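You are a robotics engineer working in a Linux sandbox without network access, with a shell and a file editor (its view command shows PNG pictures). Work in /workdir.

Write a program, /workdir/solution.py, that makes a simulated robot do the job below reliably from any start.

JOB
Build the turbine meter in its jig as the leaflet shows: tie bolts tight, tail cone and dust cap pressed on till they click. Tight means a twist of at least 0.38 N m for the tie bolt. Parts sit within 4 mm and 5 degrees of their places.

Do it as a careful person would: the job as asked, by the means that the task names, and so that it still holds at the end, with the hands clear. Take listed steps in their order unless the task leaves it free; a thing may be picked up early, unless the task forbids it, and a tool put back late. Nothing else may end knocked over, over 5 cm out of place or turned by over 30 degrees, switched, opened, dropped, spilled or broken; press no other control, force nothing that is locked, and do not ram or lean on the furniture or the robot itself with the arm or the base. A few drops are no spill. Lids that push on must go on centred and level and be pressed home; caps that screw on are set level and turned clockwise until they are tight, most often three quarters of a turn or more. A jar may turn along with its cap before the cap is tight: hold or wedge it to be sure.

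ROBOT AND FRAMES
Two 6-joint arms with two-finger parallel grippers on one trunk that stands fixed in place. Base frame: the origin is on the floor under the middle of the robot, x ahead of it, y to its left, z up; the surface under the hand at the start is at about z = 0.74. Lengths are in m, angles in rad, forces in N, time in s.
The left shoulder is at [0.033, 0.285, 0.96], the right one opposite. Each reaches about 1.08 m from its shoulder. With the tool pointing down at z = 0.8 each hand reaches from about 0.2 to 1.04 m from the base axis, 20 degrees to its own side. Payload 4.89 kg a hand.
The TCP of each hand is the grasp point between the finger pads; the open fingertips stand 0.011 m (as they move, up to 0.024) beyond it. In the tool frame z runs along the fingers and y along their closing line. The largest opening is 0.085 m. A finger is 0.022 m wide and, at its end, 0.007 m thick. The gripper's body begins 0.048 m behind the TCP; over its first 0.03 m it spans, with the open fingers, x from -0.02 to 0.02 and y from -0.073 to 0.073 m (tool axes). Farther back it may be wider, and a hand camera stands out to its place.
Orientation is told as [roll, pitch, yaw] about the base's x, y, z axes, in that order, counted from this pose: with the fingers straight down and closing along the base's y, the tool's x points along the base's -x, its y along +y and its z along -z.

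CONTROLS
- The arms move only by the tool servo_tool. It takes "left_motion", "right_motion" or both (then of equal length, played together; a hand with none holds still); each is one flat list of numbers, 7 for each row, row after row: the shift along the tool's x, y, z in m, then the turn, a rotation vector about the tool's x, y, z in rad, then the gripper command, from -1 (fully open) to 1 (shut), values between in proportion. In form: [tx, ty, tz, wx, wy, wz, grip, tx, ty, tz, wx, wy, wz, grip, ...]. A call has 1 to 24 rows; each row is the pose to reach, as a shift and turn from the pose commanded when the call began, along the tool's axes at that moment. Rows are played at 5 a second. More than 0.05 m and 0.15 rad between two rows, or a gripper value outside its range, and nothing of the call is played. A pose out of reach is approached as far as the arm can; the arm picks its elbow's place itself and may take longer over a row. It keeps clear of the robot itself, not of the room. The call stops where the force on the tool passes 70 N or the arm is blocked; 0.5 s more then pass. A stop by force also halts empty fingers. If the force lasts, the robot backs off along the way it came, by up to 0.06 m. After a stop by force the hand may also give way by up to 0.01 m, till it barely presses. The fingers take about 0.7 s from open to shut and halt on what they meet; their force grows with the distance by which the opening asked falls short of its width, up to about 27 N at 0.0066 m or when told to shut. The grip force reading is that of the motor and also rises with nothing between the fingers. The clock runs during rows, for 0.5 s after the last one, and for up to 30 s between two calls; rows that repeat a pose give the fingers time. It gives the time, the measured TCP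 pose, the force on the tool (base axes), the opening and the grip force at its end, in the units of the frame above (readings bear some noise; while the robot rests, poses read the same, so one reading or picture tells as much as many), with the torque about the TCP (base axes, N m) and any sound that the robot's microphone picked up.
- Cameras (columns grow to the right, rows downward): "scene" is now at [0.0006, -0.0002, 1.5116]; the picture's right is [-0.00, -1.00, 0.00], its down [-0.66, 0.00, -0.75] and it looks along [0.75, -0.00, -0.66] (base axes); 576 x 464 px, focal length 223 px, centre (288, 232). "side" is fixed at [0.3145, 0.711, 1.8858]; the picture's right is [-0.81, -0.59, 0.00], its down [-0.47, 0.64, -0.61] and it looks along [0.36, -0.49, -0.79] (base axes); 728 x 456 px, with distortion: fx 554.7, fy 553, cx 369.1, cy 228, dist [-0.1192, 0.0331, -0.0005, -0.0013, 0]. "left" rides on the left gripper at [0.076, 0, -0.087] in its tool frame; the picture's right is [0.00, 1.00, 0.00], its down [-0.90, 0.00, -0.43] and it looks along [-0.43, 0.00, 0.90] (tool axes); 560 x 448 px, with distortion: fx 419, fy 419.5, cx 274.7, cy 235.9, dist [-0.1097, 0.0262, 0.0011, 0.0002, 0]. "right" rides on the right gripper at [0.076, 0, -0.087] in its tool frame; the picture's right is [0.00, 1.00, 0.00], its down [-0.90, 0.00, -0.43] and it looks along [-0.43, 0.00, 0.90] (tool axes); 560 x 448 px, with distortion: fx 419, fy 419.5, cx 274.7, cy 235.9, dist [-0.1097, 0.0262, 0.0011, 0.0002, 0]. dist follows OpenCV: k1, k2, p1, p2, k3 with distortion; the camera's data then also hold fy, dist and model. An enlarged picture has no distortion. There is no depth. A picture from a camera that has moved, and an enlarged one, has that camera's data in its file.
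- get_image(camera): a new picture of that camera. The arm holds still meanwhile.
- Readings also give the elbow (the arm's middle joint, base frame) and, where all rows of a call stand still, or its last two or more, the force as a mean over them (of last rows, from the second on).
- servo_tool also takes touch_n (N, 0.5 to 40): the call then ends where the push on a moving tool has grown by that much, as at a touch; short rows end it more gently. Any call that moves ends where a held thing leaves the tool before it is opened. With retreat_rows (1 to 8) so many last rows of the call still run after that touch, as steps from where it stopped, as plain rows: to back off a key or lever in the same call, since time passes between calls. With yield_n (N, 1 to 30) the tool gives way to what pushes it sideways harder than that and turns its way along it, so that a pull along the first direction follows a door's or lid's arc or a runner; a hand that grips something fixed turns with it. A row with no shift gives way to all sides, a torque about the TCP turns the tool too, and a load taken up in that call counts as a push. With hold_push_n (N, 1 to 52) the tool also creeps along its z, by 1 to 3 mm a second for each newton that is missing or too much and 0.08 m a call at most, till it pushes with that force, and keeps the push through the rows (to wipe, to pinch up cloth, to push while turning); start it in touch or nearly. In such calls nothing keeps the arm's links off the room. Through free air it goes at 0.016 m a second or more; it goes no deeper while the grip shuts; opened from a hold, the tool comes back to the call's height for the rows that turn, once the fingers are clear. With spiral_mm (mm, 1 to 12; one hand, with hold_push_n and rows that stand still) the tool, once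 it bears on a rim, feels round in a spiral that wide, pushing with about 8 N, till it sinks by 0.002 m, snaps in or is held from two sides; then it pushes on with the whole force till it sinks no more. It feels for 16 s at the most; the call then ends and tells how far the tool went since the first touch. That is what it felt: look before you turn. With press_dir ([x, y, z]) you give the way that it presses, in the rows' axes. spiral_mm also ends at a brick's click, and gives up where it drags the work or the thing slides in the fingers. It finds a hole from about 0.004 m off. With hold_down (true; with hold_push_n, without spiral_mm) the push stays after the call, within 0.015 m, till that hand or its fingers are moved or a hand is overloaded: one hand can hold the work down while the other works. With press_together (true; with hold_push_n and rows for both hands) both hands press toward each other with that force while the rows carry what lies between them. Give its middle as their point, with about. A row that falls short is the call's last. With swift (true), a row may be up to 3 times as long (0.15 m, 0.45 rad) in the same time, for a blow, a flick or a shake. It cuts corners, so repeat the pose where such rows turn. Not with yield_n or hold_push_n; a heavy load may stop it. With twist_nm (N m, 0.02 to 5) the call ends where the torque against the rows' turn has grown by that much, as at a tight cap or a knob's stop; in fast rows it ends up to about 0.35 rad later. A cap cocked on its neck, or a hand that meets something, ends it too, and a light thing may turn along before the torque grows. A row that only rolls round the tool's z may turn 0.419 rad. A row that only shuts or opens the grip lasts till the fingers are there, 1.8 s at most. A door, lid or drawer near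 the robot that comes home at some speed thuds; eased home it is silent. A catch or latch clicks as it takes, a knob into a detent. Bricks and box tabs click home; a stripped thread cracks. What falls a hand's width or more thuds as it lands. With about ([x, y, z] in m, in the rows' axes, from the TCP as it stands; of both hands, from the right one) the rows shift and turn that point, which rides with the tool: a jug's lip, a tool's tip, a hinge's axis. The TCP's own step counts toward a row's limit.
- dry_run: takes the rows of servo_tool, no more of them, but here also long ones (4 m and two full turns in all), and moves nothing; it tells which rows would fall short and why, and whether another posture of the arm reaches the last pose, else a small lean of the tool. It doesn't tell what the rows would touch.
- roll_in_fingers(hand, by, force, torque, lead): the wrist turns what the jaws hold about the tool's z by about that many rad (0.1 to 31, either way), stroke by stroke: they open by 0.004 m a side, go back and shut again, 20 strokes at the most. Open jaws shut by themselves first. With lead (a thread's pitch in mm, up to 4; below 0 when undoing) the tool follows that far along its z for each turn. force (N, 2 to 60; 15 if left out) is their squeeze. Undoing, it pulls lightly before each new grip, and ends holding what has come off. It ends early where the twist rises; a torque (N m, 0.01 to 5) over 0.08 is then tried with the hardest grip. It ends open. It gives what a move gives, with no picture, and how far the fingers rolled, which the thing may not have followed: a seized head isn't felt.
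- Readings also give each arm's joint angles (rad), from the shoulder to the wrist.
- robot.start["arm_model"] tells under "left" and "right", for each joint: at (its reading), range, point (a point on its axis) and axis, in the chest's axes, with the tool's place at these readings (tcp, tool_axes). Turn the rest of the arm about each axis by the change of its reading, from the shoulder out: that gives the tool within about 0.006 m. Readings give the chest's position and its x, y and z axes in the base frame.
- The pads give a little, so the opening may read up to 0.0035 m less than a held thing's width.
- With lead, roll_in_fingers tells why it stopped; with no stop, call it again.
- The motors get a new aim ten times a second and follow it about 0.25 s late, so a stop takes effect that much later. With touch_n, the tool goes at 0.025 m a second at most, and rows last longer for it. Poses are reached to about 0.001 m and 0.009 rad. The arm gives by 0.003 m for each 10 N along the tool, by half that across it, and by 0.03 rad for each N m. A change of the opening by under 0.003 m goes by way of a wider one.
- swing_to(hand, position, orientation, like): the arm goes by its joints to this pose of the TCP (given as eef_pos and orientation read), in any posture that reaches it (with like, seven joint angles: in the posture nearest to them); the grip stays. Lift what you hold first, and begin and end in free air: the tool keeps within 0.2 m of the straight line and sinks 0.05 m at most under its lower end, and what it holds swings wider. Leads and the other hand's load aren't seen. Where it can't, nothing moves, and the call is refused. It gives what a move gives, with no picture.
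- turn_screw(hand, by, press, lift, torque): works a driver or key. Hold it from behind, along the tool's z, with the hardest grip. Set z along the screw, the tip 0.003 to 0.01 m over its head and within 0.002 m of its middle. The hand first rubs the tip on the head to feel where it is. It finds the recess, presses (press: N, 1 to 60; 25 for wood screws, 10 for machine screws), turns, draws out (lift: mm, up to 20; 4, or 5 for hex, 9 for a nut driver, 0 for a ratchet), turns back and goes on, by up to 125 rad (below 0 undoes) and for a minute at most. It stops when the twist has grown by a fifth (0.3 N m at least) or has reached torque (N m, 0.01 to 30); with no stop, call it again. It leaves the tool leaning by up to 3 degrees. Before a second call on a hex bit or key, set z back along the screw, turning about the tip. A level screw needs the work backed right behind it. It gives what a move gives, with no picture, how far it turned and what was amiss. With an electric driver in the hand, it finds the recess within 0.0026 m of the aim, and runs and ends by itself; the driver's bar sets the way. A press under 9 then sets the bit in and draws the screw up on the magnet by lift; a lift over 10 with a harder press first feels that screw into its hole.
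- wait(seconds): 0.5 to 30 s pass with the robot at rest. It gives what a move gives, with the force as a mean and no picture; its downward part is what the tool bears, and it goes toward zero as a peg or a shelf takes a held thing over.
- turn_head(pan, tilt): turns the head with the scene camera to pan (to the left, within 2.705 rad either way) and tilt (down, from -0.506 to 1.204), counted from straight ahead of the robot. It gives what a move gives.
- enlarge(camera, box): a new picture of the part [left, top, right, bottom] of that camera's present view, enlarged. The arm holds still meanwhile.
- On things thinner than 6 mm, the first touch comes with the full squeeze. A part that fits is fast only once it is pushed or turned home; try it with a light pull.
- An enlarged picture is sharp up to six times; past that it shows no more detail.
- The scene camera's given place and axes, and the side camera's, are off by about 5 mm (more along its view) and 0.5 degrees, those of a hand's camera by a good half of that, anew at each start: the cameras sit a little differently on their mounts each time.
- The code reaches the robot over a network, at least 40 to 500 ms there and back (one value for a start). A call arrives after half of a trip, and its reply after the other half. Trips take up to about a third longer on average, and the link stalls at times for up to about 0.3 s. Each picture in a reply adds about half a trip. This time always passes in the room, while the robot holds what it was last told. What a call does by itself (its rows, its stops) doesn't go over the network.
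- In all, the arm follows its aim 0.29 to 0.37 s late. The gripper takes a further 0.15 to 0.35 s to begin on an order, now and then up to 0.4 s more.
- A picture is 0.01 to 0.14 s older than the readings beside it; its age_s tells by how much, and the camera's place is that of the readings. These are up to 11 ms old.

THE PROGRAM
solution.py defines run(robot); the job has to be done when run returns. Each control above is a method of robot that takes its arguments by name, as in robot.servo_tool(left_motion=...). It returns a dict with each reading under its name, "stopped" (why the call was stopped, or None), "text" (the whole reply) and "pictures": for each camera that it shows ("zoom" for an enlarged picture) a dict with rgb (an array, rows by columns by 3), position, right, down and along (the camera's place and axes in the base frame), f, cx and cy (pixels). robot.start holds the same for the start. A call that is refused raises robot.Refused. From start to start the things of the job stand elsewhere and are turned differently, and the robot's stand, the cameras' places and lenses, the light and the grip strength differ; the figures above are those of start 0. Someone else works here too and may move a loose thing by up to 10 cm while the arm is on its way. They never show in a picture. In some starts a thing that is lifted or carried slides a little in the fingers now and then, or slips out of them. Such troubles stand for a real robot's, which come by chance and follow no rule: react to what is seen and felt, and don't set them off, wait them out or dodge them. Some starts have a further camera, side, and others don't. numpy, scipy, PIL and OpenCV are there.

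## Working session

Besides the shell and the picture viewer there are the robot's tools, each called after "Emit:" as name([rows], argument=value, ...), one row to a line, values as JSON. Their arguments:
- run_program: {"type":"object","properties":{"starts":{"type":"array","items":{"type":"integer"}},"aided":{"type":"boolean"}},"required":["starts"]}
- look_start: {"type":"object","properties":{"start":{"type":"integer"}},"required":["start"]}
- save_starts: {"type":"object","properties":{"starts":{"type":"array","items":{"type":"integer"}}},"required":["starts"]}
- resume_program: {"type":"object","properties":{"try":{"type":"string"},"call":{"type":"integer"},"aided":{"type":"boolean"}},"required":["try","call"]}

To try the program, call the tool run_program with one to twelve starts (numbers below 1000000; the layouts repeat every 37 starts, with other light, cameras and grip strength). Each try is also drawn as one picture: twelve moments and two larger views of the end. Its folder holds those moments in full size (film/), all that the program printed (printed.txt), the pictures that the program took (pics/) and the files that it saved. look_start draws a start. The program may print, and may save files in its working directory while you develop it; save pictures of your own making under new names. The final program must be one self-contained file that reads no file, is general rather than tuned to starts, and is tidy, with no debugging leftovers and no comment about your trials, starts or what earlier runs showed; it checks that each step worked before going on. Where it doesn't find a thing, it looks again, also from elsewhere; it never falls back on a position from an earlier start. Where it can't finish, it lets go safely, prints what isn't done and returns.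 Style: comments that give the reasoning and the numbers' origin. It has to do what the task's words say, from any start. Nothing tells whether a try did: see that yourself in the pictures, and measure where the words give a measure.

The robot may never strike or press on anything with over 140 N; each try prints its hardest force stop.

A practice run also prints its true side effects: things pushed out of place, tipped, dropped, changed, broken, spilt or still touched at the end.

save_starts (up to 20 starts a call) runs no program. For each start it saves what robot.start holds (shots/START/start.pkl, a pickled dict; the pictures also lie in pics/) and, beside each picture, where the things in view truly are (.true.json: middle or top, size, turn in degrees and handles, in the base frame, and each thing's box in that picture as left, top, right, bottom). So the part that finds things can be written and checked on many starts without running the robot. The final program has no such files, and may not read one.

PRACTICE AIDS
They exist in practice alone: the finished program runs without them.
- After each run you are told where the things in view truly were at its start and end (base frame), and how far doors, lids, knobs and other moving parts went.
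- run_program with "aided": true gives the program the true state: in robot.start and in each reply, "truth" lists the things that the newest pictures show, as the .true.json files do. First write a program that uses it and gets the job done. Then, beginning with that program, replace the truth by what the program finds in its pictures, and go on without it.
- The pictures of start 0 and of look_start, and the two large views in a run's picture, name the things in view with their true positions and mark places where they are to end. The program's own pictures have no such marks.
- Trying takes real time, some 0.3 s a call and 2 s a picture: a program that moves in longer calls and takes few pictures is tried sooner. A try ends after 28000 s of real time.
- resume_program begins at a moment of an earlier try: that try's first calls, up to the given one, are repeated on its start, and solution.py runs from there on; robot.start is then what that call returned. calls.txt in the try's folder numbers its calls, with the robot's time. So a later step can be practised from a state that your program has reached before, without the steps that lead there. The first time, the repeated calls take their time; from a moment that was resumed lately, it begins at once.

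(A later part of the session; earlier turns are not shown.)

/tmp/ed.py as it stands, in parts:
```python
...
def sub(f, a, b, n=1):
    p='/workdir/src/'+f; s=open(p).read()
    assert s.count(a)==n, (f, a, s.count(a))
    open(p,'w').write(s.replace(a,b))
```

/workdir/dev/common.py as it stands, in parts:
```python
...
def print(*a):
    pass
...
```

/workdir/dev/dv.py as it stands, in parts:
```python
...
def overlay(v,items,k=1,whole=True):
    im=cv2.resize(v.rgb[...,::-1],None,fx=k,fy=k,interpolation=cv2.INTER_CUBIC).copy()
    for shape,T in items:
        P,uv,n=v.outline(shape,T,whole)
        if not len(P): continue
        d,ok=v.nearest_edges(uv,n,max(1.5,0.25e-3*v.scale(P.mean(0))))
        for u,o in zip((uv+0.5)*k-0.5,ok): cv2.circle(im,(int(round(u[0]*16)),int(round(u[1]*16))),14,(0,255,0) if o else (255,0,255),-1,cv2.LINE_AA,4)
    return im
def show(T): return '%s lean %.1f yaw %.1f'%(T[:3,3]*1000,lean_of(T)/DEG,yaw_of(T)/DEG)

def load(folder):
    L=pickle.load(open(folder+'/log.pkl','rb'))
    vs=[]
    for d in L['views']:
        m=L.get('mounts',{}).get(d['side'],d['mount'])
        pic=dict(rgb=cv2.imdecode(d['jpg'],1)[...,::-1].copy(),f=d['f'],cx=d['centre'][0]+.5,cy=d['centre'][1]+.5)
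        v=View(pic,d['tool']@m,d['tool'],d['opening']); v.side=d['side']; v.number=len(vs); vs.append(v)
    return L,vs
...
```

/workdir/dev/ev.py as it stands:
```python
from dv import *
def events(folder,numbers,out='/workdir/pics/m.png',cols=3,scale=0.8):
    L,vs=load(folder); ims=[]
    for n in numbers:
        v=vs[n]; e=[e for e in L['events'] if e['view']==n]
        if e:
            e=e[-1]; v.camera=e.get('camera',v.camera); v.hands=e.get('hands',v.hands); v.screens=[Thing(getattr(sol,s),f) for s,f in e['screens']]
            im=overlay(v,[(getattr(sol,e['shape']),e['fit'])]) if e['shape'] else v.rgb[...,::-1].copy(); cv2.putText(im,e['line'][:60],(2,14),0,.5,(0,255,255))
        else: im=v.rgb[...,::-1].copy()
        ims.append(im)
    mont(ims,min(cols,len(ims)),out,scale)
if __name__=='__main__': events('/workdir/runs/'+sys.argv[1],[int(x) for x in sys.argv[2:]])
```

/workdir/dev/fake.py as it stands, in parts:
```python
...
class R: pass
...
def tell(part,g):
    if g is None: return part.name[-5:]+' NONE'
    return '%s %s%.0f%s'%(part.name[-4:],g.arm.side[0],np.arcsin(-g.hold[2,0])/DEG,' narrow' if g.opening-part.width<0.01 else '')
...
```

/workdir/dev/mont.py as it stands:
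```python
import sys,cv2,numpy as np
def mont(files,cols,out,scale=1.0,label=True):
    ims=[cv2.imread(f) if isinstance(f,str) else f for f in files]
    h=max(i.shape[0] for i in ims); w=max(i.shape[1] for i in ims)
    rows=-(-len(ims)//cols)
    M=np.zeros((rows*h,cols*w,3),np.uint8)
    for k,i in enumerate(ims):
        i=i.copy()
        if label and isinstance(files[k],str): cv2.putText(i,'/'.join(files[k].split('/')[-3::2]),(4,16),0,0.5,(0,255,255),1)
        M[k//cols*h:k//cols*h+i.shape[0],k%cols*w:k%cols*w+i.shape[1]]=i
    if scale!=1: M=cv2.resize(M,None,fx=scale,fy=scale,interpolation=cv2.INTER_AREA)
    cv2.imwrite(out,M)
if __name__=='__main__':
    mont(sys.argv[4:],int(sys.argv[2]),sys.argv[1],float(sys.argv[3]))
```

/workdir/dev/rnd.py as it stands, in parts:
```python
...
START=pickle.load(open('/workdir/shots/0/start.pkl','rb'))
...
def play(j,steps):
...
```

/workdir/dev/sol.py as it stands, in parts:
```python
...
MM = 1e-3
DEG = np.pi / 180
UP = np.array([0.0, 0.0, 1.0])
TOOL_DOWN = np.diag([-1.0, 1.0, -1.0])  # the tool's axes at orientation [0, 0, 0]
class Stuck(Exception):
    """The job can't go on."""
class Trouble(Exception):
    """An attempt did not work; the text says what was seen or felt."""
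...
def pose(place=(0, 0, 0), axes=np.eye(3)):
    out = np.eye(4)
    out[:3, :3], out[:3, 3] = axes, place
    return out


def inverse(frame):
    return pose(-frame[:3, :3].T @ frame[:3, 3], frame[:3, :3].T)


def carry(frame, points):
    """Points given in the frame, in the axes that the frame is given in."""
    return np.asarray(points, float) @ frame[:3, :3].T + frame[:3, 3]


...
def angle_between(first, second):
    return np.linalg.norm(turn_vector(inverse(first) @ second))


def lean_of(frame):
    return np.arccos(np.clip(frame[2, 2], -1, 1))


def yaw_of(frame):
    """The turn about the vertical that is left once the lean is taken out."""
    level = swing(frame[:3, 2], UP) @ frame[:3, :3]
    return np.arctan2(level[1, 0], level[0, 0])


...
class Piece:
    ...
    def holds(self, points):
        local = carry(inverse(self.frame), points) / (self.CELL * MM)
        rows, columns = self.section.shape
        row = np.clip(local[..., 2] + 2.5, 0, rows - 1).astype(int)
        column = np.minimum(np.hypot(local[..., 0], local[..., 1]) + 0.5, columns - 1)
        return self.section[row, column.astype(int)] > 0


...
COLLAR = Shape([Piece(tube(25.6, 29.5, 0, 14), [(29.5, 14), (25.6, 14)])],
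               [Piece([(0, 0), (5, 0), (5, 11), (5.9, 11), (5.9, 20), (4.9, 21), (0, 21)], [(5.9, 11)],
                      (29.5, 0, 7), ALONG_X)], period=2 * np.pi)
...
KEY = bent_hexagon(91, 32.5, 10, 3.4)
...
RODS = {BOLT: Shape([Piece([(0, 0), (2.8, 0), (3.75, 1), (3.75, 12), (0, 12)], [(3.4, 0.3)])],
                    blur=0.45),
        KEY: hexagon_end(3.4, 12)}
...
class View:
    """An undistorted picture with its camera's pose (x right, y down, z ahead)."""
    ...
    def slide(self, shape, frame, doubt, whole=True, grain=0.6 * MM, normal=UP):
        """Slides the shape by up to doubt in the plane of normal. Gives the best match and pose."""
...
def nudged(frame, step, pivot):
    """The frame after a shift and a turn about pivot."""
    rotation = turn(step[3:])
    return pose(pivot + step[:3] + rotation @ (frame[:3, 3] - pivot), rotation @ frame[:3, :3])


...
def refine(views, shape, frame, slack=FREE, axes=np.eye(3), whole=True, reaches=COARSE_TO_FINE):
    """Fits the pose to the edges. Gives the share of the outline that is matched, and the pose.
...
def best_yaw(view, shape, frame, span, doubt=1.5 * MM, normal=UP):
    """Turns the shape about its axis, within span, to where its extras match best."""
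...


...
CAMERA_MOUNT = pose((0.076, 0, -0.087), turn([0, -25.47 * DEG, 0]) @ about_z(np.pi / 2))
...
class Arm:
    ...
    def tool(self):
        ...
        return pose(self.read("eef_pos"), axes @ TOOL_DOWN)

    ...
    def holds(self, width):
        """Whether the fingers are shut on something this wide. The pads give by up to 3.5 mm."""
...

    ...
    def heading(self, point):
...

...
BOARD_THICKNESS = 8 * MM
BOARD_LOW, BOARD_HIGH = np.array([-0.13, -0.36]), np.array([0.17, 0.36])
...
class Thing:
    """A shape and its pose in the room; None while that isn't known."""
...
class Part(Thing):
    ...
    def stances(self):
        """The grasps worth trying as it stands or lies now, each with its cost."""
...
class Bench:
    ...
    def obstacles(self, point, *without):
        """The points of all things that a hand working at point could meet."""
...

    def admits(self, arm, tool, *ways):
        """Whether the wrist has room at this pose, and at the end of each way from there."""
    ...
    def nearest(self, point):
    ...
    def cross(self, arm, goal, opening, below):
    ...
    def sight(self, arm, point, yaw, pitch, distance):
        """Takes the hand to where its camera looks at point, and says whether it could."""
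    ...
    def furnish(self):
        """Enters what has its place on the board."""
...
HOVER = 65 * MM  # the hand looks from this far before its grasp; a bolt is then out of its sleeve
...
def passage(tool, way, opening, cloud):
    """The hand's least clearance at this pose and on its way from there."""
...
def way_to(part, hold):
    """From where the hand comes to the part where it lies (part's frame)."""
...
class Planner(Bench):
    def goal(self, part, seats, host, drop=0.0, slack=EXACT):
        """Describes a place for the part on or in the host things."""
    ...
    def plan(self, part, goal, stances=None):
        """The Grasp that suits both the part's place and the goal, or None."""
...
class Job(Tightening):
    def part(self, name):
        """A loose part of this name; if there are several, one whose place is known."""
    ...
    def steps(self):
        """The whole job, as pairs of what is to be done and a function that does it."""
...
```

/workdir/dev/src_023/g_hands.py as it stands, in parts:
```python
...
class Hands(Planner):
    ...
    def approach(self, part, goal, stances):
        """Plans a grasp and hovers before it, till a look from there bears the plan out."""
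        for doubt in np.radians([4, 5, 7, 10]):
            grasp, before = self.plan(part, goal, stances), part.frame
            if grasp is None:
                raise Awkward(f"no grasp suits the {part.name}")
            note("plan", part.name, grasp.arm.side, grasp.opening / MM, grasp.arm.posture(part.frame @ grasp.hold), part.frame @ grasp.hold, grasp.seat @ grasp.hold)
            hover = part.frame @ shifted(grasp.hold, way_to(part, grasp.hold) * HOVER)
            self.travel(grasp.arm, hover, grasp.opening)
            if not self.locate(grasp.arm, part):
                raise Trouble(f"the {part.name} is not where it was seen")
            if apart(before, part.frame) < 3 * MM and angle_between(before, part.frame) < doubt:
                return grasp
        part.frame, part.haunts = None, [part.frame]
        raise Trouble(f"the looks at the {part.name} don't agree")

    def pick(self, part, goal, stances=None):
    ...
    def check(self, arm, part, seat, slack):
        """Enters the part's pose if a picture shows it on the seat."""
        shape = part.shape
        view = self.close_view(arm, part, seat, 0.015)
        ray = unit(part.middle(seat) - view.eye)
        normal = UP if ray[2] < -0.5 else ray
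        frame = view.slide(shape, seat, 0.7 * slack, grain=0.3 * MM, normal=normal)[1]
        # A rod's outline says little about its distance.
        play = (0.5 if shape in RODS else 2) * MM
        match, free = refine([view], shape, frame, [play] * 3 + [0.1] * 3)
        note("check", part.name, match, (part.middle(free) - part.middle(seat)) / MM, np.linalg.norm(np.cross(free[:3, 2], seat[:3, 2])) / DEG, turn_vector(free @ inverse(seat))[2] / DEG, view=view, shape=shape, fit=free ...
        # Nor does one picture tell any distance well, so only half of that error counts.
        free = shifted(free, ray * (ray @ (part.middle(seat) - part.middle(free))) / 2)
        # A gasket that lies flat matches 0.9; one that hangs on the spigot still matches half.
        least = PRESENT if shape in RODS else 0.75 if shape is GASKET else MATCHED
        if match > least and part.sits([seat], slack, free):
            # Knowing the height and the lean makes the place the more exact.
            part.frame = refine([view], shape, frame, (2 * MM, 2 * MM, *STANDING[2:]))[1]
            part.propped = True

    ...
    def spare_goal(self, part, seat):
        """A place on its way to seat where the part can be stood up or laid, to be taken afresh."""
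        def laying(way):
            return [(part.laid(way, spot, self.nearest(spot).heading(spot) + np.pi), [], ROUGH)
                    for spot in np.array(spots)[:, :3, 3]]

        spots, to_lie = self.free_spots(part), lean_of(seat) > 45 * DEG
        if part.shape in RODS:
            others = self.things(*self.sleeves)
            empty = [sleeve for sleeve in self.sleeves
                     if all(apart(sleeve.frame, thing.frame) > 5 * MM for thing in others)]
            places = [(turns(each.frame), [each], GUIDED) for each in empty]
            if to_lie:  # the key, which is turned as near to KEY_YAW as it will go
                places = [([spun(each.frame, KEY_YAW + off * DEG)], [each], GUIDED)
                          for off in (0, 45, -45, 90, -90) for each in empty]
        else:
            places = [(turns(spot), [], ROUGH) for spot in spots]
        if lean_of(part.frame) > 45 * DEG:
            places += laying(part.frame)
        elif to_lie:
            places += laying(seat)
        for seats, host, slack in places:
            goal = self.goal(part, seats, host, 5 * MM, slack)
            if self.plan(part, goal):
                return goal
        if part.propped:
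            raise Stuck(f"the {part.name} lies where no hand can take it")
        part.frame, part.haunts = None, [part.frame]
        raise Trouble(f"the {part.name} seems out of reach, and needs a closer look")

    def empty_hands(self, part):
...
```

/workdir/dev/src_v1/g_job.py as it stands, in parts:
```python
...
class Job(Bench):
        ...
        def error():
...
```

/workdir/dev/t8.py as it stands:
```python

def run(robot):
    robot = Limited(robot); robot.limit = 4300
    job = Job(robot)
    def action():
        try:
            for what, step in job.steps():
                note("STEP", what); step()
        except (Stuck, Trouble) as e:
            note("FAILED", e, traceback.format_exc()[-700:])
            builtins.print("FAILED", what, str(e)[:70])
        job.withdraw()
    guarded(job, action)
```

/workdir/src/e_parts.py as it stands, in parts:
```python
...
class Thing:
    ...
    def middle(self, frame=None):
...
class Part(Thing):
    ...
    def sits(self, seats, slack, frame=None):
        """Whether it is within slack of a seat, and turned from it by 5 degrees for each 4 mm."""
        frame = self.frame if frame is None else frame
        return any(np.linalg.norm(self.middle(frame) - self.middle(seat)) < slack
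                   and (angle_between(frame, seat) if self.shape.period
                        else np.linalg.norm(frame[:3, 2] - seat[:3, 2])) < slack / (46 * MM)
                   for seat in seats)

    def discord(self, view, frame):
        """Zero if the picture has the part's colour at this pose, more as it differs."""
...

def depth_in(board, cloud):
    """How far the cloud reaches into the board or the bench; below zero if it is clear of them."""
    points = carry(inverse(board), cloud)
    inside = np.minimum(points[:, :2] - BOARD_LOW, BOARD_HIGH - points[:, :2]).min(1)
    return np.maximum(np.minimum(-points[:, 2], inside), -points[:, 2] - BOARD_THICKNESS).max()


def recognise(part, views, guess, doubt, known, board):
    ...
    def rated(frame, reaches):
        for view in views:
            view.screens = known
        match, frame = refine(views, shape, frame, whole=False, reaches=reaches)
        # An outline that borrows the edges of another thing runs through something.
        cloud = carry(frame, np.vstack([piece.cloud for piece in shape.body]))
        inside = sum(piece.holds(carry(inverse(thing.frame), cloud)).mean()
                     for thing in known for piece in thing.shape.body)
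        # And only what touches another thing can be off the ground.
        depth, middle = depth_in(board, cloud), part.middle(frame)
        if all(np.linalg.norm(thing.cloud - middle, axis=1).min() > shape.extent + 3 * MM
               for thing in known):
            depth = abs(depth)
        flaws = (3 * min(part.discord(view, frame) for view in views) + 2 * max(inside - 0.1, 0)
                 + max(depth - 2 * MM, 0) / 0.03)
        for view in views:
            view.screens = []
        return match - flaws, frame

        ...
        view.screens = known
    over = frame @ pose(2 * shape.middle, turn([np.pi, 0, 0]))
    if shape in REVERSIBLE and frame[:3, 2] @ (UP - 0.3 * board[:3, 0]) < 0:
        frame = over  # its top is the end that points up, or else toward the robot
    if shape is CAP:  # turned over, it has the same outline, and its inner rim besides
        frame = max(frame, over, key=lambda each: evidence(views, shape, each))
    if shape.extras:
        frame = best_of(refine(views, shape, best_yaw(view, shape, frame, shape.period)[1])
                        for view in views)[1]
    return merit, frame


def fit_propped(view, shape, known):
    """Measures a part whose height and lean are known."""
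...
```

View /workdir/pics/m.png

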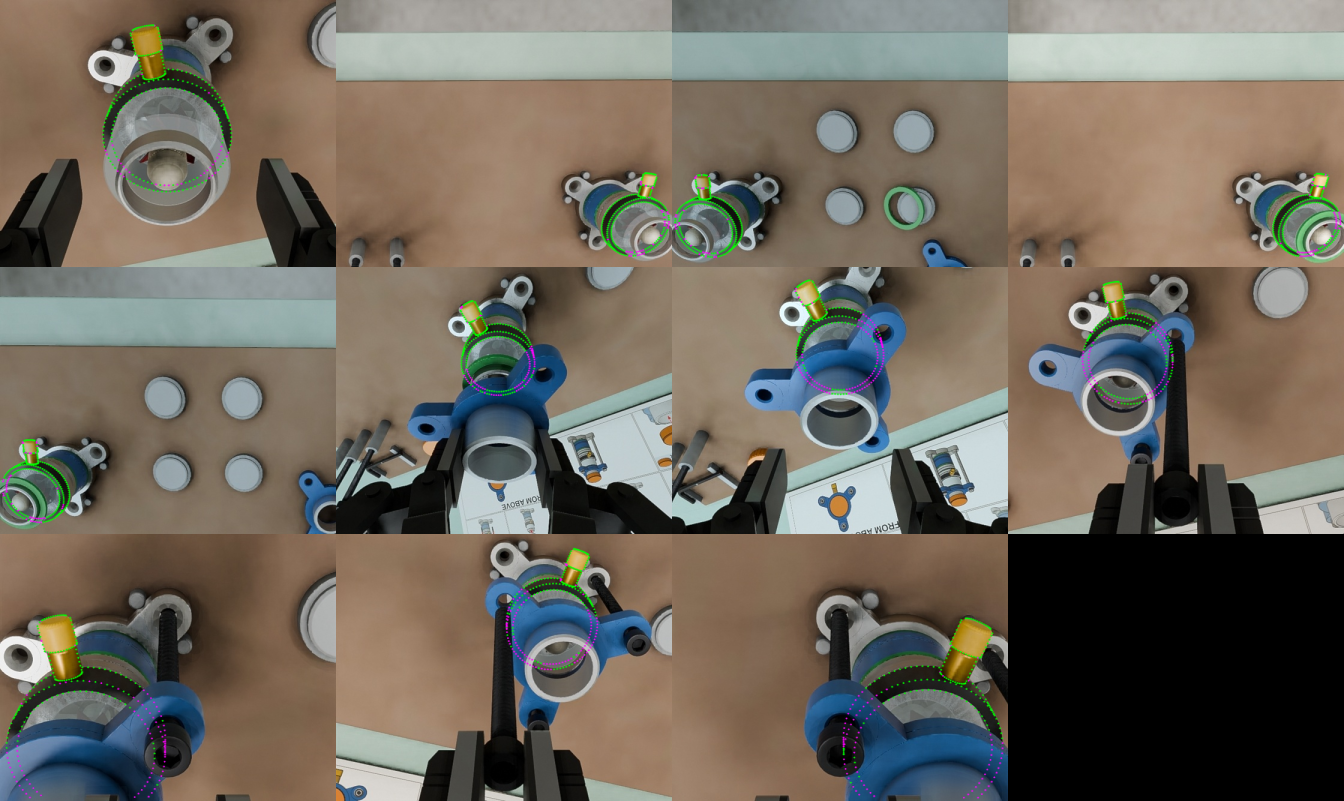

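```bash
cd /workdir/dev; export OMP_NUM_THREADS=1 OPENBLAS_NUM_THREADS=1; sed -n 119,127p ../runs/023_start31/notes.txt; python3 - <<'E'
from dv import *
ims=[]
for s in [31]+list(range(24,31))+[32,33,34]:
    L=pickle.load(open('/workdir/runs/023_start%d/log.pkl'%s,'rb')); out=[]
    for e in L['events']:
        if e['shape'] in('COLLAR','FLANGE') and e['what'] in('locate','hold','check'):
            d=L['views'][e['view']]; v=View(dict(rgb=cv2.imdecode(d['jpg'],1)[...,::-1].copy(),f=d['f'],cx=d['centre'][0]+.5,cy=d['centre'][1]+.5),e['camera'],d['tool'],d['opening'])
            v.screens=[Thing(getattr(sol,a),f) for a,f in e['screens']]; S=getattr(sol,e['shape'])
            m,T=best_yaw(v,S,e['fit'],24*DEG); m,T=refine([v],S,T,[2*MM]*3+[0.1]*3)
            out.append('%s %s %.2f(%s) %.1f'%(e['shape'][0],e['what'],m,e['line'].split()[4],yaw_of(inverse(e['fit'])@T)/DEG))
            if s==31 and S is COLLAR: ims.append(overlay(v,[(S,e['fit'])]))
    print(s,' | '.join(out))
mont(ims,3,'/workdir/pics/m.png',1)
E
```

```text
  460 push 6 [-0.11 0.56 0.32] [-0.20 0.60 3.30] 
  464 check clear housing 0.85 [-0.11 0.49 0.05] 0.15 -0.00 #51
  464 STEP fit the pick-up collar
  464 plan pick-up collar right 73.00 [0.10 0.09] (729.0 -454.6 769.5 l0.0 y-9) (834.6 -144.8 849.5 l0.0 y-15)
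  469 locate pick-up collar 0.71 (729.4 -454.8 747.8 l0.0 y-175) 0.00 #52
  475 down [1.02 -0.49 -0.25] None
  477 grip 59.00 [-0.10 -0.20 0.20] 38.50
  482 hold pick-up collar 0.77 [-0.09 -0.03 0.06] [-0.12 -0.40 -0.30] #53
  486 aim [-0.03 0.20 -0.37] None
31 C locate 0.74(0.71) -0.2 | C hold 0.76(0.77) 0.0 | C check 0.76(0.64) -3.4 | F locate 0.80(0.81) 0.0 | F locate 0.81(0.81) 0.0 | F hold 0.73(0.73) 0.0 | F check 0.78(0.80) -0.0
24 C locate 0.78(0.79) -0.1 | C hold 0.76(0.75) 0.0 | C check 0.81(0.82) -0.2 | F locate 0.80(0.82) 0.0 | F hold 0.73(0.76) -0.0 | F check 0.79(0.80) 0.0
25 C locate 0.77(0.76) -0.0 | C hold 0.66(0.65) 0.2 | C check 0.69(0.68) -0.2 | F locate 0.74(0.67) -0.1 | F locate 0.71(0.72) 0.0 | F hold 0.71(0.76) -0.0 | F check 0.69(0.72) -0.0
26 C locate 0.75(0.77) -0.1 | C hold 0.77(0.77) -0.0 | C check 0.78(0.77) -0.0 | F locate 0.69(0.70) -0.0 | F locate 0.70(0.65) -0.1 | F hold 0.73(0.72) 0.0 | F check 0.70(0.71) 0.0
27 C locate 0.83(0.83) 0.1 | C hold 0.63(0.63) -0.1 | C check 0.77(0.76) 0.0 | F locate 0.72(0.72) 0.0 | F hold 0.69(0.69) 0.1 | F check 0.68(0.73) 0.0
28 C locate 0.78(0.31) 3.2 | C locate 0.79(0.76) -0.0 | C hold 0.72(0.72) -0.0 | C check 0.81(0.80) 0.1 | F locate 0.79(0.82) -0.0 | F hold 0.75(0.75) -0.0 | F check 0.76(0.77) -0.0
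29 C locate 0.84(0.83) 0.2 | C hold 0.73(0.73) 0.1 | C check 0.66(0.67) -0.1 | F locate 0.82(0.83) 0.0 | F hold 0.75(0.79) 0.0 | F check 0.76(0.79) 0.0
30 C locate 0.74(0.77) -0.9 | C locate 0.81(0.81) -0.1 | C hold 0.83(0.77) -1.1 | C check 0.81(0.81) -0.0 | F locate 0.65(0.63) -0.1 | F hold 0.66(0.67) 0.0 | F check 0.68(0.68) -0.0
32 C locate 0.76(0.74) 0.4 | C locate 0.76(0.74) 0.4 | C hold 0.63(0.63) -0.1 | C check 0.77(0.67) -0.8
33 C locate 0.74(0.73) 0.6 | C hold 0.67(0.66) 0.2 | C check 0.74(0.77) -0.1 | F locate 0.67(0.69) 0.0 | F hold 0.65(0.63) -0.1 | F check 0.60(0.61) 0.0
34 C locate 0.80(0.79) -0.2 | C locate 0.83(0.80) -0.1 | C hold 0.75(0.73) -0.1 | C check 0.74(0.74) 0.0 | F locate 0.77(0.79) 0.0 | F hold 0.64(0.66) -0.1 | F check 0.71(0.73) 0.0
```

View /workdir/pics/m.png

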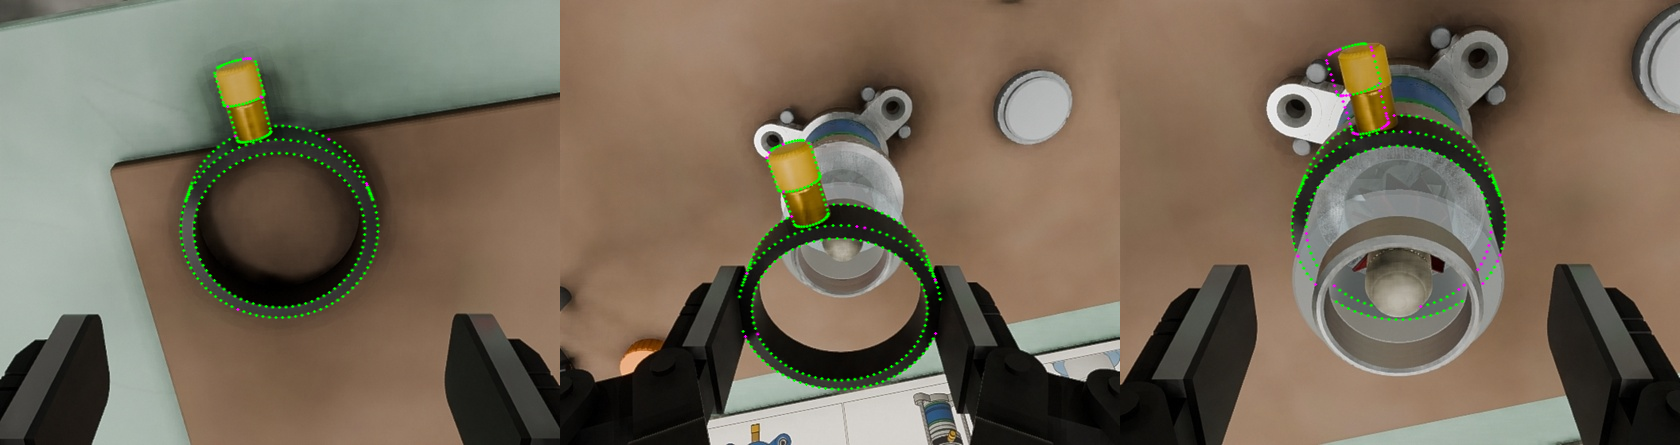

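```bash
cd /tmp; python3 - <<'E'
from ed import sub
sub('e_parts.py','''        frame = self.frame if frame is None else frame
        return any(np.linalg.norm(self.middle(frame) - self.middle(seat)) < slack
                   and (angle_between(frame, seat) if self.shape.period
                        else np.linalg.norm(frame[:3, 2] - seat[:3, 2])) < slack / (46 * MM)
''','''        frame = self.frame if frame is None else frame
        # Nothing but the hand sets the collar's turn, so 2 degrees are kept for the fit's error.
        angle = slack / (46 * MM) - 2 * DEG * (self.shape is COLLAR)
        return any(np.linalg.norm(self.middle(frame) - self.middle(seat)) < slack
                   and (angle_between(frame, seat) if self.shape.period
                        else np.linalg.norm(frame[:3, 2] - seat[:3, 2])) < angle
''')
sub('g_hands.py','''        frame = view.slide(shape, seat, 0.7 * slack, grain=0.3 * MM, normal=normal)[1]
''','''        frame = view.slide(shape, seat, 0.7 * slack, grain=0.3 * MM, normal=normal)[1]
        if shape.extras:
            frame = best_yaw(view, shape, frame, 30 * DEG, normal=normal)[1]
''')
E
cd /workdir; dev/build.sh dev/log.py dev/common.py dev/t8.py; cd dev; export OMP_NUM_THREADS=1 OPENBLAS_NUM_THREADS=1; cat > pl.py <<'E'
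from rnd import *
def job_sv(s):
    B,Lf,F=pickle.load(open('sv%d.pkl'%s,'rb')); r=R(); r.start=START; j=Job(r); j.board=B; j.leaflet=Lf
    j.workers=[a for a in j.arms if np.hypot(*(j.board[:3,3]-a.shoulder)[:2])<1.05]; j.furnish()
    for p,f in zip(j.loose,F): p.frame=f
    return j
if __name__=='__main__':
    for s in map(int,sys.argv[1:]):
        j=job_sv(s); t0=time.time(); plan=j.plan
        def p(part,goal,st=None):
            g=plan(part,goal,st)
            if g: print('  ',tell(part,g),show(inverse(j.board)@part.frame),'->',(inverse(j.board)@g.seat)[:3,3]*1000)
            return g
        j.plan=p
        print(s,'|'.join(play(j,j.steps()[2:])),'%.0fs'%(time.time()-t0))
E
(python3 pl.py 32 > /tmp/a.txt 2>&1 & python3 pl.py 35 > /tmp/b.txt 2>&1; wait); cat /tmp/a.txt /tmp/b.txt
```

```text
   sket r-0 [-80.  118.    9.3] lean 0.0 yaw -0.0 -> [ 0.  0. 14.]
   pool l16 [-68.73 397.05  -8.  ] lean 0.0 yaw -0.0 -> [ 0.  0. 18.]
   ener l16 [ 67.   199.72   0.  ] lean 0.0 yaw -0.0 -> [ 0.  0. 28.]
   sket r8 [  2.  118.    9.3] lean 0.0 yaw -0.0 -> [ 0.  0. 48.]
   rier r8 [-146.63  293.83   -2.67] lean 12.3 yaw -0.0 -> [ 0.  0. 52.]
   ring r-0 [-164.12  -11.83   -8.  ] lean 0.0 yaw -0.0 -> [ 0.  0. 78.]
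   otor r32 [159.39 -37.73   0.  ] lean 0.0 yaw -0.0 -> [ 0.  0. 86.]
   ring l24 [-16.32 281.88   0.  ] lean 0.0 yaw -0.0 -> [  0.   0. 100.]
   cone r-0 [-125.01 -155.53    0.  ] lean 0.0 yaw -0.0 -> [  0.   0. 108.]
   sket r8 [-80.  200.    9.3] lean 0.0 yaw -0.0 -> [ 0.  0. 66.]
   sing r8 [ -65.   -299.11    0.  ] lean 0.0 yaw -0.0 -> [ 0.  0. 70.]
   llar r8 [-82.63 -21.51   0.  ] lean 0.0 yaw 174.0 -> [ 0.  0. 80.]
   sket l24 [  2.  200.    9.3] lean 0.0 yaw -0.0 -> [  0.   0. 120.]
   ange l24 [117.17 319.86   0.  ] lean 0.0 yaw -48.0 -> [  0.   0. 124.]
   bolt r24 [  50. -235.    0.] lean 0.0 yaw -0.0 -> [43.  0. 13.]
   bolt r16 [  50. -280.    0.] lean 0.0 yaw -0.0 -> [-21.5   37.24  13.  ]
   bolt r8 [  50. -325.    0.] lean 0.0 yaw -0.0 -> [-21.5  -37.24  13.  ]
    key r60 narrow [ 109.  -255.5   13. ] lean 90.0 yaw 0.0 -> [  50. -280.    0.]
    key r60 narrow [ 109.  -255.5   13. ] lean 90.0 yaw 0.0 -> [  50. -280.    0.]
    key r30 [  50. -280.    0.] lean 0.0 yaw 90.0 -> [  50. -280.    0.]
    cap r8 [  47.78 -164.22    0.  ] lean 0.0 yaw -0.0 -> [  0.   0. 149.]
    key r60 [  50. -280.    0.] lean 0.0 yaw 90.0 -> [ 109.  -255.5   13. ]
32  key r60 narrow| key r30|126|126|126| key r60 10s
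   sket r-0 [-80.  118.    9.3] lean 0.0 yaw 0.0 -> [ 0.  0. 14.]
   pool l-0 [-55.41 425.11  -8.  ] lean 0.0 yaw 0.0 -> [ 0.  0. 18.]
Traceback (most recent call last):
  File "/workdir/dev/pl.py", line 15, in <module>
    print(s,'|'.join(play(j,j.steps()[2:])),'%.0fs'%(time.time()-t0))
                     ~~~~^^^^^^^^^^^^^^^^^
  File "/workdir/dev/rnd.py", line 52, in play
    try: step()
         ~~~~^^
  File "/workdir/dev/sol.py", line 2354, in stack_up
    self.fit(part, self.board @ pose((*place, height * MM), about_z(yaw)), drop * MM)
    ~~~~~~~~^^^^^^^^^^^^^^^^^^^^^^^^^^^^^^^^^^^^^^^^^^^^^^^^^^^^^^^^^^^^^^^^^^^^^^^^^
  File "/workdir/dev/sol.py", line 2342, in fit
    self.deliver(part, turns(frame, part.shape.period), self.stack, drop, slack)
    ~~~~~~~~~~~~^^^^^^^^^^^^^^^^^^^^^^^^^^^^^^^^^^^^^^^^^^^^^^^^^^^^^^^^^^^^^^^^
  File "/workdir/dev/sol.py", line 1985, in deliver
    self.find(part)
    ~~~~~~~~~^^^^^^
  File "/workdir/dev/sol.py", line 1552, in find
    views = self.survey(*stand)
  File "/workdir/dev/sol.py", line 1508, in survey
    if self.sight(arm, spot, yaw_of(self.board) + yaw * side * DEG, pitch * DEG, distance):
       ~~~~~~~~~~^^^^^^^^^^^^^^^^^^^^^^^^^^^^^^^^^^^^^^^^^^^^^^^^^^^^^^^^^^^^^^^^^^^^^^^^^
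  File "/workdir/dev/sol.py", line 1452, in sight
    self.travel(arm, goal, OPEN)
    ~~~~~~~~~~~^^^^^^^^^^^^^^^^^
  File "/workdir/dev/sol.py", line 1412, in travel
    self.park(self.other(arm))
    ~~~~~~~~~^^^^^^^^^^^^^^^^^
  File "/workdir/dev/sol.py", line 1417, in park
    self.cross(arm, arm.park, None, 0.025)
    ~~~~~~~~~~^^^^^^^^^^^^^^^^^^^^^^^^^^^^
  File "/workdir/dev/sol.py", line 1441, in cross
    stopped = arm.play(path[1:] + arm.line(path[-1], goal, 0.03, 0.12) + [goal], opening)
  File "/workdir/dev/sol.py", line 763, in play
    self.take(self.robot.servo_tool(**{self.side + "_motion": [float(x) for x in rows]},
              ^^^^^^^^^^^^^^^^^^^^^
AttributeError: 'R' object has no attribute 'servo_tool'
```

```bash
cd /workdir/dev; export OMP_NUM_THREADS=1 OPENBLAS_NUM_THREADS=1; python3 - <<'E'
from pl import *
j=job_sv(35); p=j.part('flow straightener'); p.frame=pose((1.032,0.209,0.74))
pickle.dump((j.board,j.leaflet,[q.frame for q in j.loose]),open('sv35.pkl','wb'))
j.travel=lambda arm,goal,*a,**k: print('   ',arm.side,show(goal@pose(axes=TOOL_DOWN)),(goal@CAMERA_MOUNT)[:3,3])
pt=p.middle(); arm=j.nearest(pt)
for yaw in (-70,70,-20,110,20,-110): print(yaw,j.sight(arm,pt,arm.heading(pt)+yaw*DEG,0,0.33))
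E
python3 pl.py 35 | head -8
cat > k28.py <<'E'
from pl import *
j=job_sv(28); play(j,j.steps()[2:19]); key=j.part('hex key')
L=pickle.load(open('/workdir/runs/023_start28/log.pkl','rb')); key.frame=[e for e in L['events'] if e['what']=='examine'][-1]['fit']; key.propped=True
print(inverse(j.board)@key.frame)
H=j.holds(key,key.stances(),j.workers); print(len(H))
cloud=j.obstacles(key.middle(),key)
for cost,arm,hold in H[::3]:
    way=way_to(key,hold)*HOVER; tool=key.frame@hold; w=key.frame[:3,:3]@way
    print('%.1f'%cost,arm.side,'pitch %.0f'%(np.arccos(-hold[2,2])/DEG),show(tool@pose(axes=TOOL_DOWN)),'self %.1f'%(passage(hold,way,key.width+4*MM,KEY.cloud)*1000),'%.1f'%(passage(tool,w,key.width+6*MM,cloud)*1000),j.admits(arm,tool,w))
E
python3 k28.py | head -70
```

```text
    left [984.18 282.76 957.55] lean 11.0 yaw -82.2 [0.96 0.36 1.04]
-70 True
    left [957.9  161.7  957.55] lean 11.0 yaw 57.8 [0.9  0.1  1.04]
70 True
    left [955.04 248.77 958.1 ] lean 6.0 yaw -32.2 [0.88 0.29 1.04]
-20 True
    left [979.66 156.98 963.1 ] lean 17.0 yaw 97.8 [0.96 0.09 1.05]
110 True
    left [945.48 204.71 958.1 ] lean 6.0 yaw 7.8 [0.86 0.2  1.04]
20 True
    left [1005.94  278.04  963.1 ] lean 17.0 yaw -122.2 [1.02 0.35 1.05]
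-110 True
   sket r-0 [-80.  118.    9.3] lean 0.0 yaw 0.0 -> [ 0.  0. 14.]
   pool l-0 [-55.41 425.11  -8.  ] lean 0.0 yaw 0.0 -> [ 0.  0. 18.]
   ener l24 [247.42 253.52  -8.04] lean 0.0 yaw -0.1 -> [ 0.  0. 28.]
   sket l-0 [  2.  118.    9.3] lean 0.0 yaw 0.0 -> [ 0.  0. 48.]
   rier l-16 [-117.3    42.45    0.  ] lean 0.0 yaw 0.0 -> [ 0.  0. 52.]
   ring r-0 [  -3.61 -151.03    0.  ] lean 0.0 yaw 0.0 -> [ 0.  0. 78.]
   otor l-0 [-97.79 -38.52   0.  ] lean 0.0 yaw 0.0 -> [ 0.  0. 86.]
   ring r-0 [ -30.36 -288.38    0.  ] lean 0.0 yaw 0.0 -> [  0.   0. 100.]
[[-0.99 -0.01 -0.1   0.01]
 [-0.1  -0.05  0.99 -0.19]
 [-0.01  1.    0.05 -0.  ]
 [ 0.    0.    0.    1.  ]]
0
```

```bash
cd /tmp; python3 - <<'E'
from ed import sub
sub('e_parts.py','''def depth_in(board, cloud):
    """How far the cloud reaches into the board or the bench; below zero if it is clear of them."""
    points = carry(inverse(board), cloud)
    inside = np.minimum(points[:, :2] - BOARD_LOW, BOARD_HIGH - points[:, :2]).min(1)
    return np.maximum(np.minimum(-points[:, 2], inside), -points[:, 2] - BOARD_THICKNESS).max()
''','''def depths_in(board, cloud):
    """How deep each point lies in the board or the bench; below zero if it is clear of them."""
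    points = carry(inverse(board), cloud)
    inside = np.minimum(points[:, :2] - BOARD_LOW, BOARD_HIGH - points[:, :2]).min(1)
    return np.maximum(np.minimum(-points[:, 2], inside), -points[:, 2] - BOARD_THICKNESS)


def surfaced(shape, frame, board):
    """Levers a fitted rod out of the ground. Two views from along it tell its slope poorly."""
    for _ in range(2):
        cloud = carry(frame, shape.cloud)
        depths = depths_in(board, cloud)
        levers = cloud[depths.argmax()] - cloud
        far = np.linalg.norm(levers, axis=1).argmax()
        spin = np.cross(levers[far], UP) / (levers[far] @ levers[far])
        frame = nudged(frame, np.r_[0, 0, 0, spin * max(depths.max() - 0.5 * MM, 0)], cloud[far])
    return frame
''')
sub('e_parts.py','depth, middle = depth_in(board, cloud), part','depth, middle = depths_in(board, cloud).max(), part')
sub('e_parts.py','''                        for view in views)[1]
    return merit, frame
''','''                        for view in views)[1]
    if shape in RODS and lean_of(frame) > 45 * DEG:
        frame = surfaced(shape, frame, board)
    return merit, frame
''')
sub('g_hands.py','''        if part.propped:
            raise Stuck(f"the {part.name} lies where no hand can take it")
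        part.frame, part.haunts = None, [part.frame]
        raise Trouble(f"the {part.name} seems out of reach, and needs a closer look")
''','''        part.frame, part.haunts = None, [part.frame]
        raise Trouble(f"the {part.name} seems out of reach, and needs another look")
''')
E
cd /workdir; dev/build.sh dev/log.py dev/common.py dev/t8.py; cd dev; export OMP_NUM_THREADS=1 OPENBLAS_NUM_THREADS=1
cat > k28.py <<'E'
from pl import *
j=job_sv(28); play(j,j.steps()[2:19]); key=j.part('hex key')
L=pickle.load(open('/workdir/runs/023_start28/log.pkl','rb')); key.frame=surfaced(KEY,[e for e in L['events'] if e['what']=='examine'][-1]['fit'],j.board); key.propped=True
print(show(inverse(j.board)@key.frame),carry(inverse(j.board)@key.frame,[(0,0,0),(0,0,.091),(.03,0,.091)])*1000)
t0=time.time(); print(play(j,j.steps()[19:]),time.time()-t0)
E
python3 k28.py; cd ..; sed -n 196,212p runs/023_start24/notes.txt | cut -c1-190; echo; sed -n 490,530p runs/023_start30/notes.txt | cut -c1-190
```

```text
[  13.31 -193.54    2.1 ] lean 89.3 yaw -175.4 [[  13.31 -193.54    2.1 ]
 [   3.9  -103.03    3.2 ]
 [ -25.93 -106.13    2.48]]
['hex key NONE [  13.31 -193.54    2.1 ] lean 89.3 yaw -175.4', ' key r-90', ' key r-60', ' key r30', '186', '186', '246', ' key r60'] 28.457412481307983
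  849 push 6 [0.13 0.33 19.86] [0.40 -0.40 -1.70] stopped in row 6 (right hand): the force on the tool changed by as much as was asked
  854 check hex key 0.60 [0.10 -0.61 0.24] 0.75 -0.09 #75
  854 plan hex key right 20.80 [0.11 -1.26] (882.2 -318.2 837.2 l30.0 y-69) (884.8 -317.3 836.9 l30.0 y-90)
  859 locate hex key 0.51 (885.1 -324.9 748.7 l0.0 y112) 0.00 #76
  863 down [1.00 0.03 30.40] stopped in row 9 (right hand): the force on the tool changed by as much as was asked; the commanded pose now lies on the row's line, as far along as the tool got
  863 grip 21.30 [-0.40 0.70 1.10] 0.80
  865 TROUBLE the fingers didn't get the hex key
  874 examine hex key 0.82 (884.8 -323.5 749.1 l1.2 y58) (885.1 -324.9 748.7 l0.0 y112) #77
  874 examine2 hex key #78
  874 plan hex key right 20.80 [0.10 -0.41] (869.4 -315.4 830.8 l59.3 y-33) (866.3 -325.1 829.9 l60.0 y-0)
  890 locate hex key 0.82 (884.5 -323.7 749.0 l1.2 y53) 0.00 #79
  890 plan hex key right 20.80 [0.10 -0.48] (870.1 -314.3 830.7 l59.1 y-37) (866.3 -325.1 829.9 l60.0 y-0)
  892 locate hex key 0.93 (884.3 -323.2 748.9 l1.2 y58) 0.00 #80
  900 down [-0.45 -0.24 0.29] None
  902 grip 7.50 [0.40 1.10 -0.90] 28.60
  907 rectify mark 0.92 [-0.10 0.29 0.00] #82
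  907 rectify mark 0.86 [0.31 -0.71 -0.00] #81

 1454 grip is [0.51 -0.38 8.60] 0.25
 1466 rectify mark 0.71 [-1.26 -0.74 0.00] #143
 1466 rectify mark 0.84 [0.53 -0.05 -0.00] #142
 1466 hold2 hex key #143
 1466 hold hex key 0.38 [-0.26 -0.34 -2.01] [0.33 -0.55 0.04] #142
 1469 rectify mark 0.73 [-1.37 -0.87 0.00] #145
 1469 rectify mark 0.86 [0.55 0.18 -0.00] #144
 1469 hold2 hex key #145
 1469 hold hex key 0.39 [0.07 -0.35 -1.75] [0.30 -0.45 -0.06] #144
 1472 rectify mark 0.67 [-1.39 -0.84 0.00] #147
 1472 rectify mark 0.84 [0.50 -0.11 -0.00] #146
 1472 hold2 hex key #147
 1472 hold hex key 0.37 [-0.24 -0.25 -1.76] [0.31 -0.37 0.06] #146
 1475 rectify mark 0.56 [-1.44 -0.83 0.00] #149
 1475 rectify mark 0.82 [0.42 0.04 -0.00] #148
 1475 hold2 hex key #149
 1475 hold hex key 0.30 [-0.23 -0.18 -1.78] [0.31 -0.50 0.05] #148
 1475 TROUBLE the hex key sits badly in the fingers
 1503 examine hex key 0.11 (614.2 -230.8 750.4 l87.0 y80) (699.8 -252.6 748.1 l0.0 y0) #150
 1503 examine2 hex key #151
 1534 examine hex key 0.91 (703.6 -255.4 750.4 l89.6 y155) (720.3 -202.8 704.1 l0.0 y0) #160
 1534 examine2 hex key #161
 1534 TROUBLE no grasp suits the hex key
 1534 plan hex key right 20.80 [0.10 1.07] (719.0 -217.5 773.9 l2.0 y67) (703.8 -247.9 774.7 l2.0 y-125)
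 1568 locate hex key 0.95 (703.5 -255.0 750.2 l89.5 y155) 0.02 #162
 1576 down [-0.56 0.42 0.29] None
 1579 grip 6.90 [1.20 0.00 2.60] 28.10
 1594 rectify mark 0.71 [-1.65 0.13 0.00] #164
 1594 rectify mark 0.00 [0.00 0.00 0.00] #163
 1594 hold2 hex key #164
 1594 hold hex key 0.75 [0.75 0.08 -0.39] [0.60 0.55 0.15] #163
 1600 aim [0.16 0.23 -0.85] None
 1602 push 6 [0.31 -0.01 -0.33] [-0.90 -0.10 4.60] 
 1606 check hex key 0.96 [1.30 -0.40 -0.05] 0.44 -0.06 #165
 1606 plan hex key right 20.80 [0.07 1.06] (684.0 -278.1 776.1 l29.7 y54) (828.7 -348.6 825.6 l60.0 y-105)
 1617 locate hex key 0.81 (727.2 -215.5 751.4 l90.0 y-36) 0.05 #166
 1624 down [0.43 0.78 0.67] None
 1627 grip 7.80 [0.40 -0.30 0.10] 28.80
 1637 rectify mark 0.74 [-1.68 0.20 0.00] #168
 1637 rectify mark 0.35 [1.17 0.30 0.00] #167
 1637 hold2 hex key #168
```

```bash
cd /workdir; grep -h "check hex key" runs/02*/notes.txt runs/01[78]*/notes.txt | awk '{print $5}' | sort -n | tr '\n' ' '; echo; grep -h "locate hex key" runs/02*/notes.txt runs/01[78]*/notes.txt | awk '{print $5 "/" $9}' | sort -n | tr '\n' ' '; echo; grep -h "check tie" runs/02*/notes.txt | awk '{print $5}' | sort -n | head -12| tr '\n' ' '; echo; grep -il "leant\|blocked" runs/023*/*.txt; cd dev; python3 ev.py 023_start30 142 143 148 149 150 160
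```

```text
0.45 0.60 0.67 0.68 0.69 0.71 0.73 0.75 0.75 0.76 0.76 0.77 0.77 0.77 0.77 0.78 0.78 0.78 0.78 0.78 0.78 0.79 0.79 0.79 0.79 0.79 0.79 0.79 0.79 0.79 0.79 0.80 0.80 0.80 0.80 0.80 0.80 0.80 0.80 0.81 0.81 0.81 0.81 0.81 0.81 0.82 0.82 0.82 0.82 0.82 0.82 0.82 0.82 0.82 0.82 0.82 0.82 0.83 0.83 0.83 0.83 0.83 0.83 0.83 0.83 0.83 0.84 0.84 0.84 0.84 0.84 0.84 0.84 0.84 0.84 0.85 0.85 0.85 0.85 0.85 0.85 0.86 0.86 0.86 0.86 0.86 0.86 0.87 0.87 0.87 0.87 0.87 0.87 0.87 0.87 0.88 0.88 0.88 0.88 0.89 0.89 0.89 0.89 0.90 0.90 0.90 0.90 0.91 0.91 0.91 0.91 0.91 0.92 0.92 0.92 0.92 0.93 0.93 0.93 0.93 0.93 0.93 0.93 0.94 0.94 0.94 0.94 0.94 0.94 0.94 0.94 0.94 0.94 0.94 0.94 0.94 0.95 0.95 0.95 0.95 0.95 0.95 0.95 0.95 0.96 0.96 0.96 0.96 0.96 0.96 0.96 0.96 0.96 0.96 0.97 0.97 0.97 0.97 0.98 0.98 0.98 
0.45/l0.0 0.51/l0.0 0.56/l0.0 0.57/l0.0 0.59/l0.0 0.60/l0.0 0.60/l0.0 0.60/l0.0 0.63/l0.0 0.64/l0.0 0.66/l0.0 0.67/l0.0 0.69/l0.0 0.69/l0.0 0.69/l0.0 0.71/l0.0 0.71/l0.0 0.71/l0.0 0.71/l1.0 0.71/l89.6 0.72/l0.0 0.72/l0.0 0.72/l0.0 0.72/l0.0 0.72/l0.0 0.72/l89.9 0.73/l0.0 0.73/l0.0 0.73/l0.0 0.74/l0.0 0.74/l0.0 0.74/l0.0 0.74/l0.0 0.74/l0.0 0.74/l0.0 0.74/l0.0 0.74/l0.0 0.74/l0.0 0.74/l0.0 0.75/l0.0 0.75/l0.0 0.75/l0.0 0.75/l0.0 0.75/l0.0 0.75/l0.0 0.76/l0.0 0.76/l0.0 0.76/l0.0 0.76/l0.0 0.76/l0.0 0.76/l0.0 0.76/l0.7 0.77/l0.0 0.77/l0.0 0.77/l0.0 0.78/l0.0 0.78/l0.0 0.78/l0.0 0.78/l0.0 0.78/l0.0 0.78/l0.0 0.78/l0.0 0.78/l0.0 0.78/l0.0 0.78/l0.0 0.79/l0.0 0.79/l0.0 0.79/l0.0 0.79/l0.0 0.79/l0.0 0.79/l0.0 0.79/l0.0 0.79/l0.0 0.79/l0.0 0.79/l0.0 0.79/l0.0 0.79/l0.0 0.79/l89.9 0.80/l0.0 0.80/l0.0 0.80/l0.0 0.80/l0.0 0.80/l0.0 0.80/l0.0 0.80/l0.0 0.80/l0.0 0.80/l0.0 0.80/l0.0 0.80/l0.0 0.80/l0.0 0.81/l0.0 0.81/l0.0 0.81/l0.0 0.81/l0.0 0.81/l0.0 0.81/l0.0 0.81/l0.0 0.81/l90.0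 0.82/l0.0 0.82/l0.0 0.82/l0.0 0.82/l0.0 0.82/l0.7 0.82/l1.2 0.83/l0.0 0.83/l0.0 0.83/l0.0 0.83/l0.0 0.83/l0.0 0.84/l0.0 0.84/l0.0 0.84/l0.0 0.84/l0.0 0.85/l0.0 0.85/l0.0 0.85/l0.0 0.85/l0.0 0.85/l88.7 0.86/l0.0 0.86/l0.0 0.86/l0.0 0.86/l0.0 0.86/l1.9 0.86/l73.8 0.87/l0.0 0.87/l0.0 0.87/l0.0 0.87/l0.0 0.88/l0.0 0.88/l0.0 0.88/l0.0 0.88/l0.0 0.88/l89.6 0.89/l0.0 0.89/l0.0 0.89/l0.0 0.89/l89.7 0.89/l89.7 0.89/l89.8 0.90/l0.0 0.90/l0.0 0.90/l0.0 0.90/l0.0 0.90/l0.0 0.90/l89.8 0.90/l89.8 0.91/l0.0 0.91/l0.0 0.91/l0.0 0.91/l0.0 0.91/l88.7 0.91/l89.6 0.91/l89.7 0.91/l89.9 0.91/l89.9 0.91/l90.0 0.92/l89.6 0.92/l89.6 0.92/l89.6 0.92/l89.6 0.92/l89.6 0.92/l89.6 0.92/l89.7 0.92/l89.9 0.92/l90.0 0.93/l0.0 0.93/l0.0 0.93/l0.0 0.93/l0.0 0.93/l0.7 0.93/l1.2 0.93/l1.5 0.93/l88.8 0.93/l89.2 0.93/l89.5 0.93/l89.6 0.93/l89.6 0.93/l89.6 0.93/l89.6 0.93/l89.7 0.93/l89.7 0.93/l89.7 0.93/l89.8 0.93/l89.8 0.93/l89.9 0.93/l90.0 0.93/l90.0 0.94/l0.0 0.94/l0.0 0.94/l0.0 0.94/l88.6 0.94/l88.9 0.94/l89.0 0.94/l89.5 0.94/l89.6 0.94/l89.7 0.94/l89.8 0.95/l0.0 0.95/l0.0 0.95/l0.0 0.95/l0.7 0.95/l1.5 0.95/l89.1 0.95/l89.5 0.95/l89.7 0.95/l89.8 0.95/l89.8 0.95/l89.9 0.96/l0.0 0.96/l0.0 0.96/l0.0 0.96/l0.0 0.96/l89.0 0.97/l1.5 0.98/l0.0 
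0.71 0.72 0.74 0.74 0.75 0.76 0.77 0.77 0.77 0.79 0.79 0.80 
```

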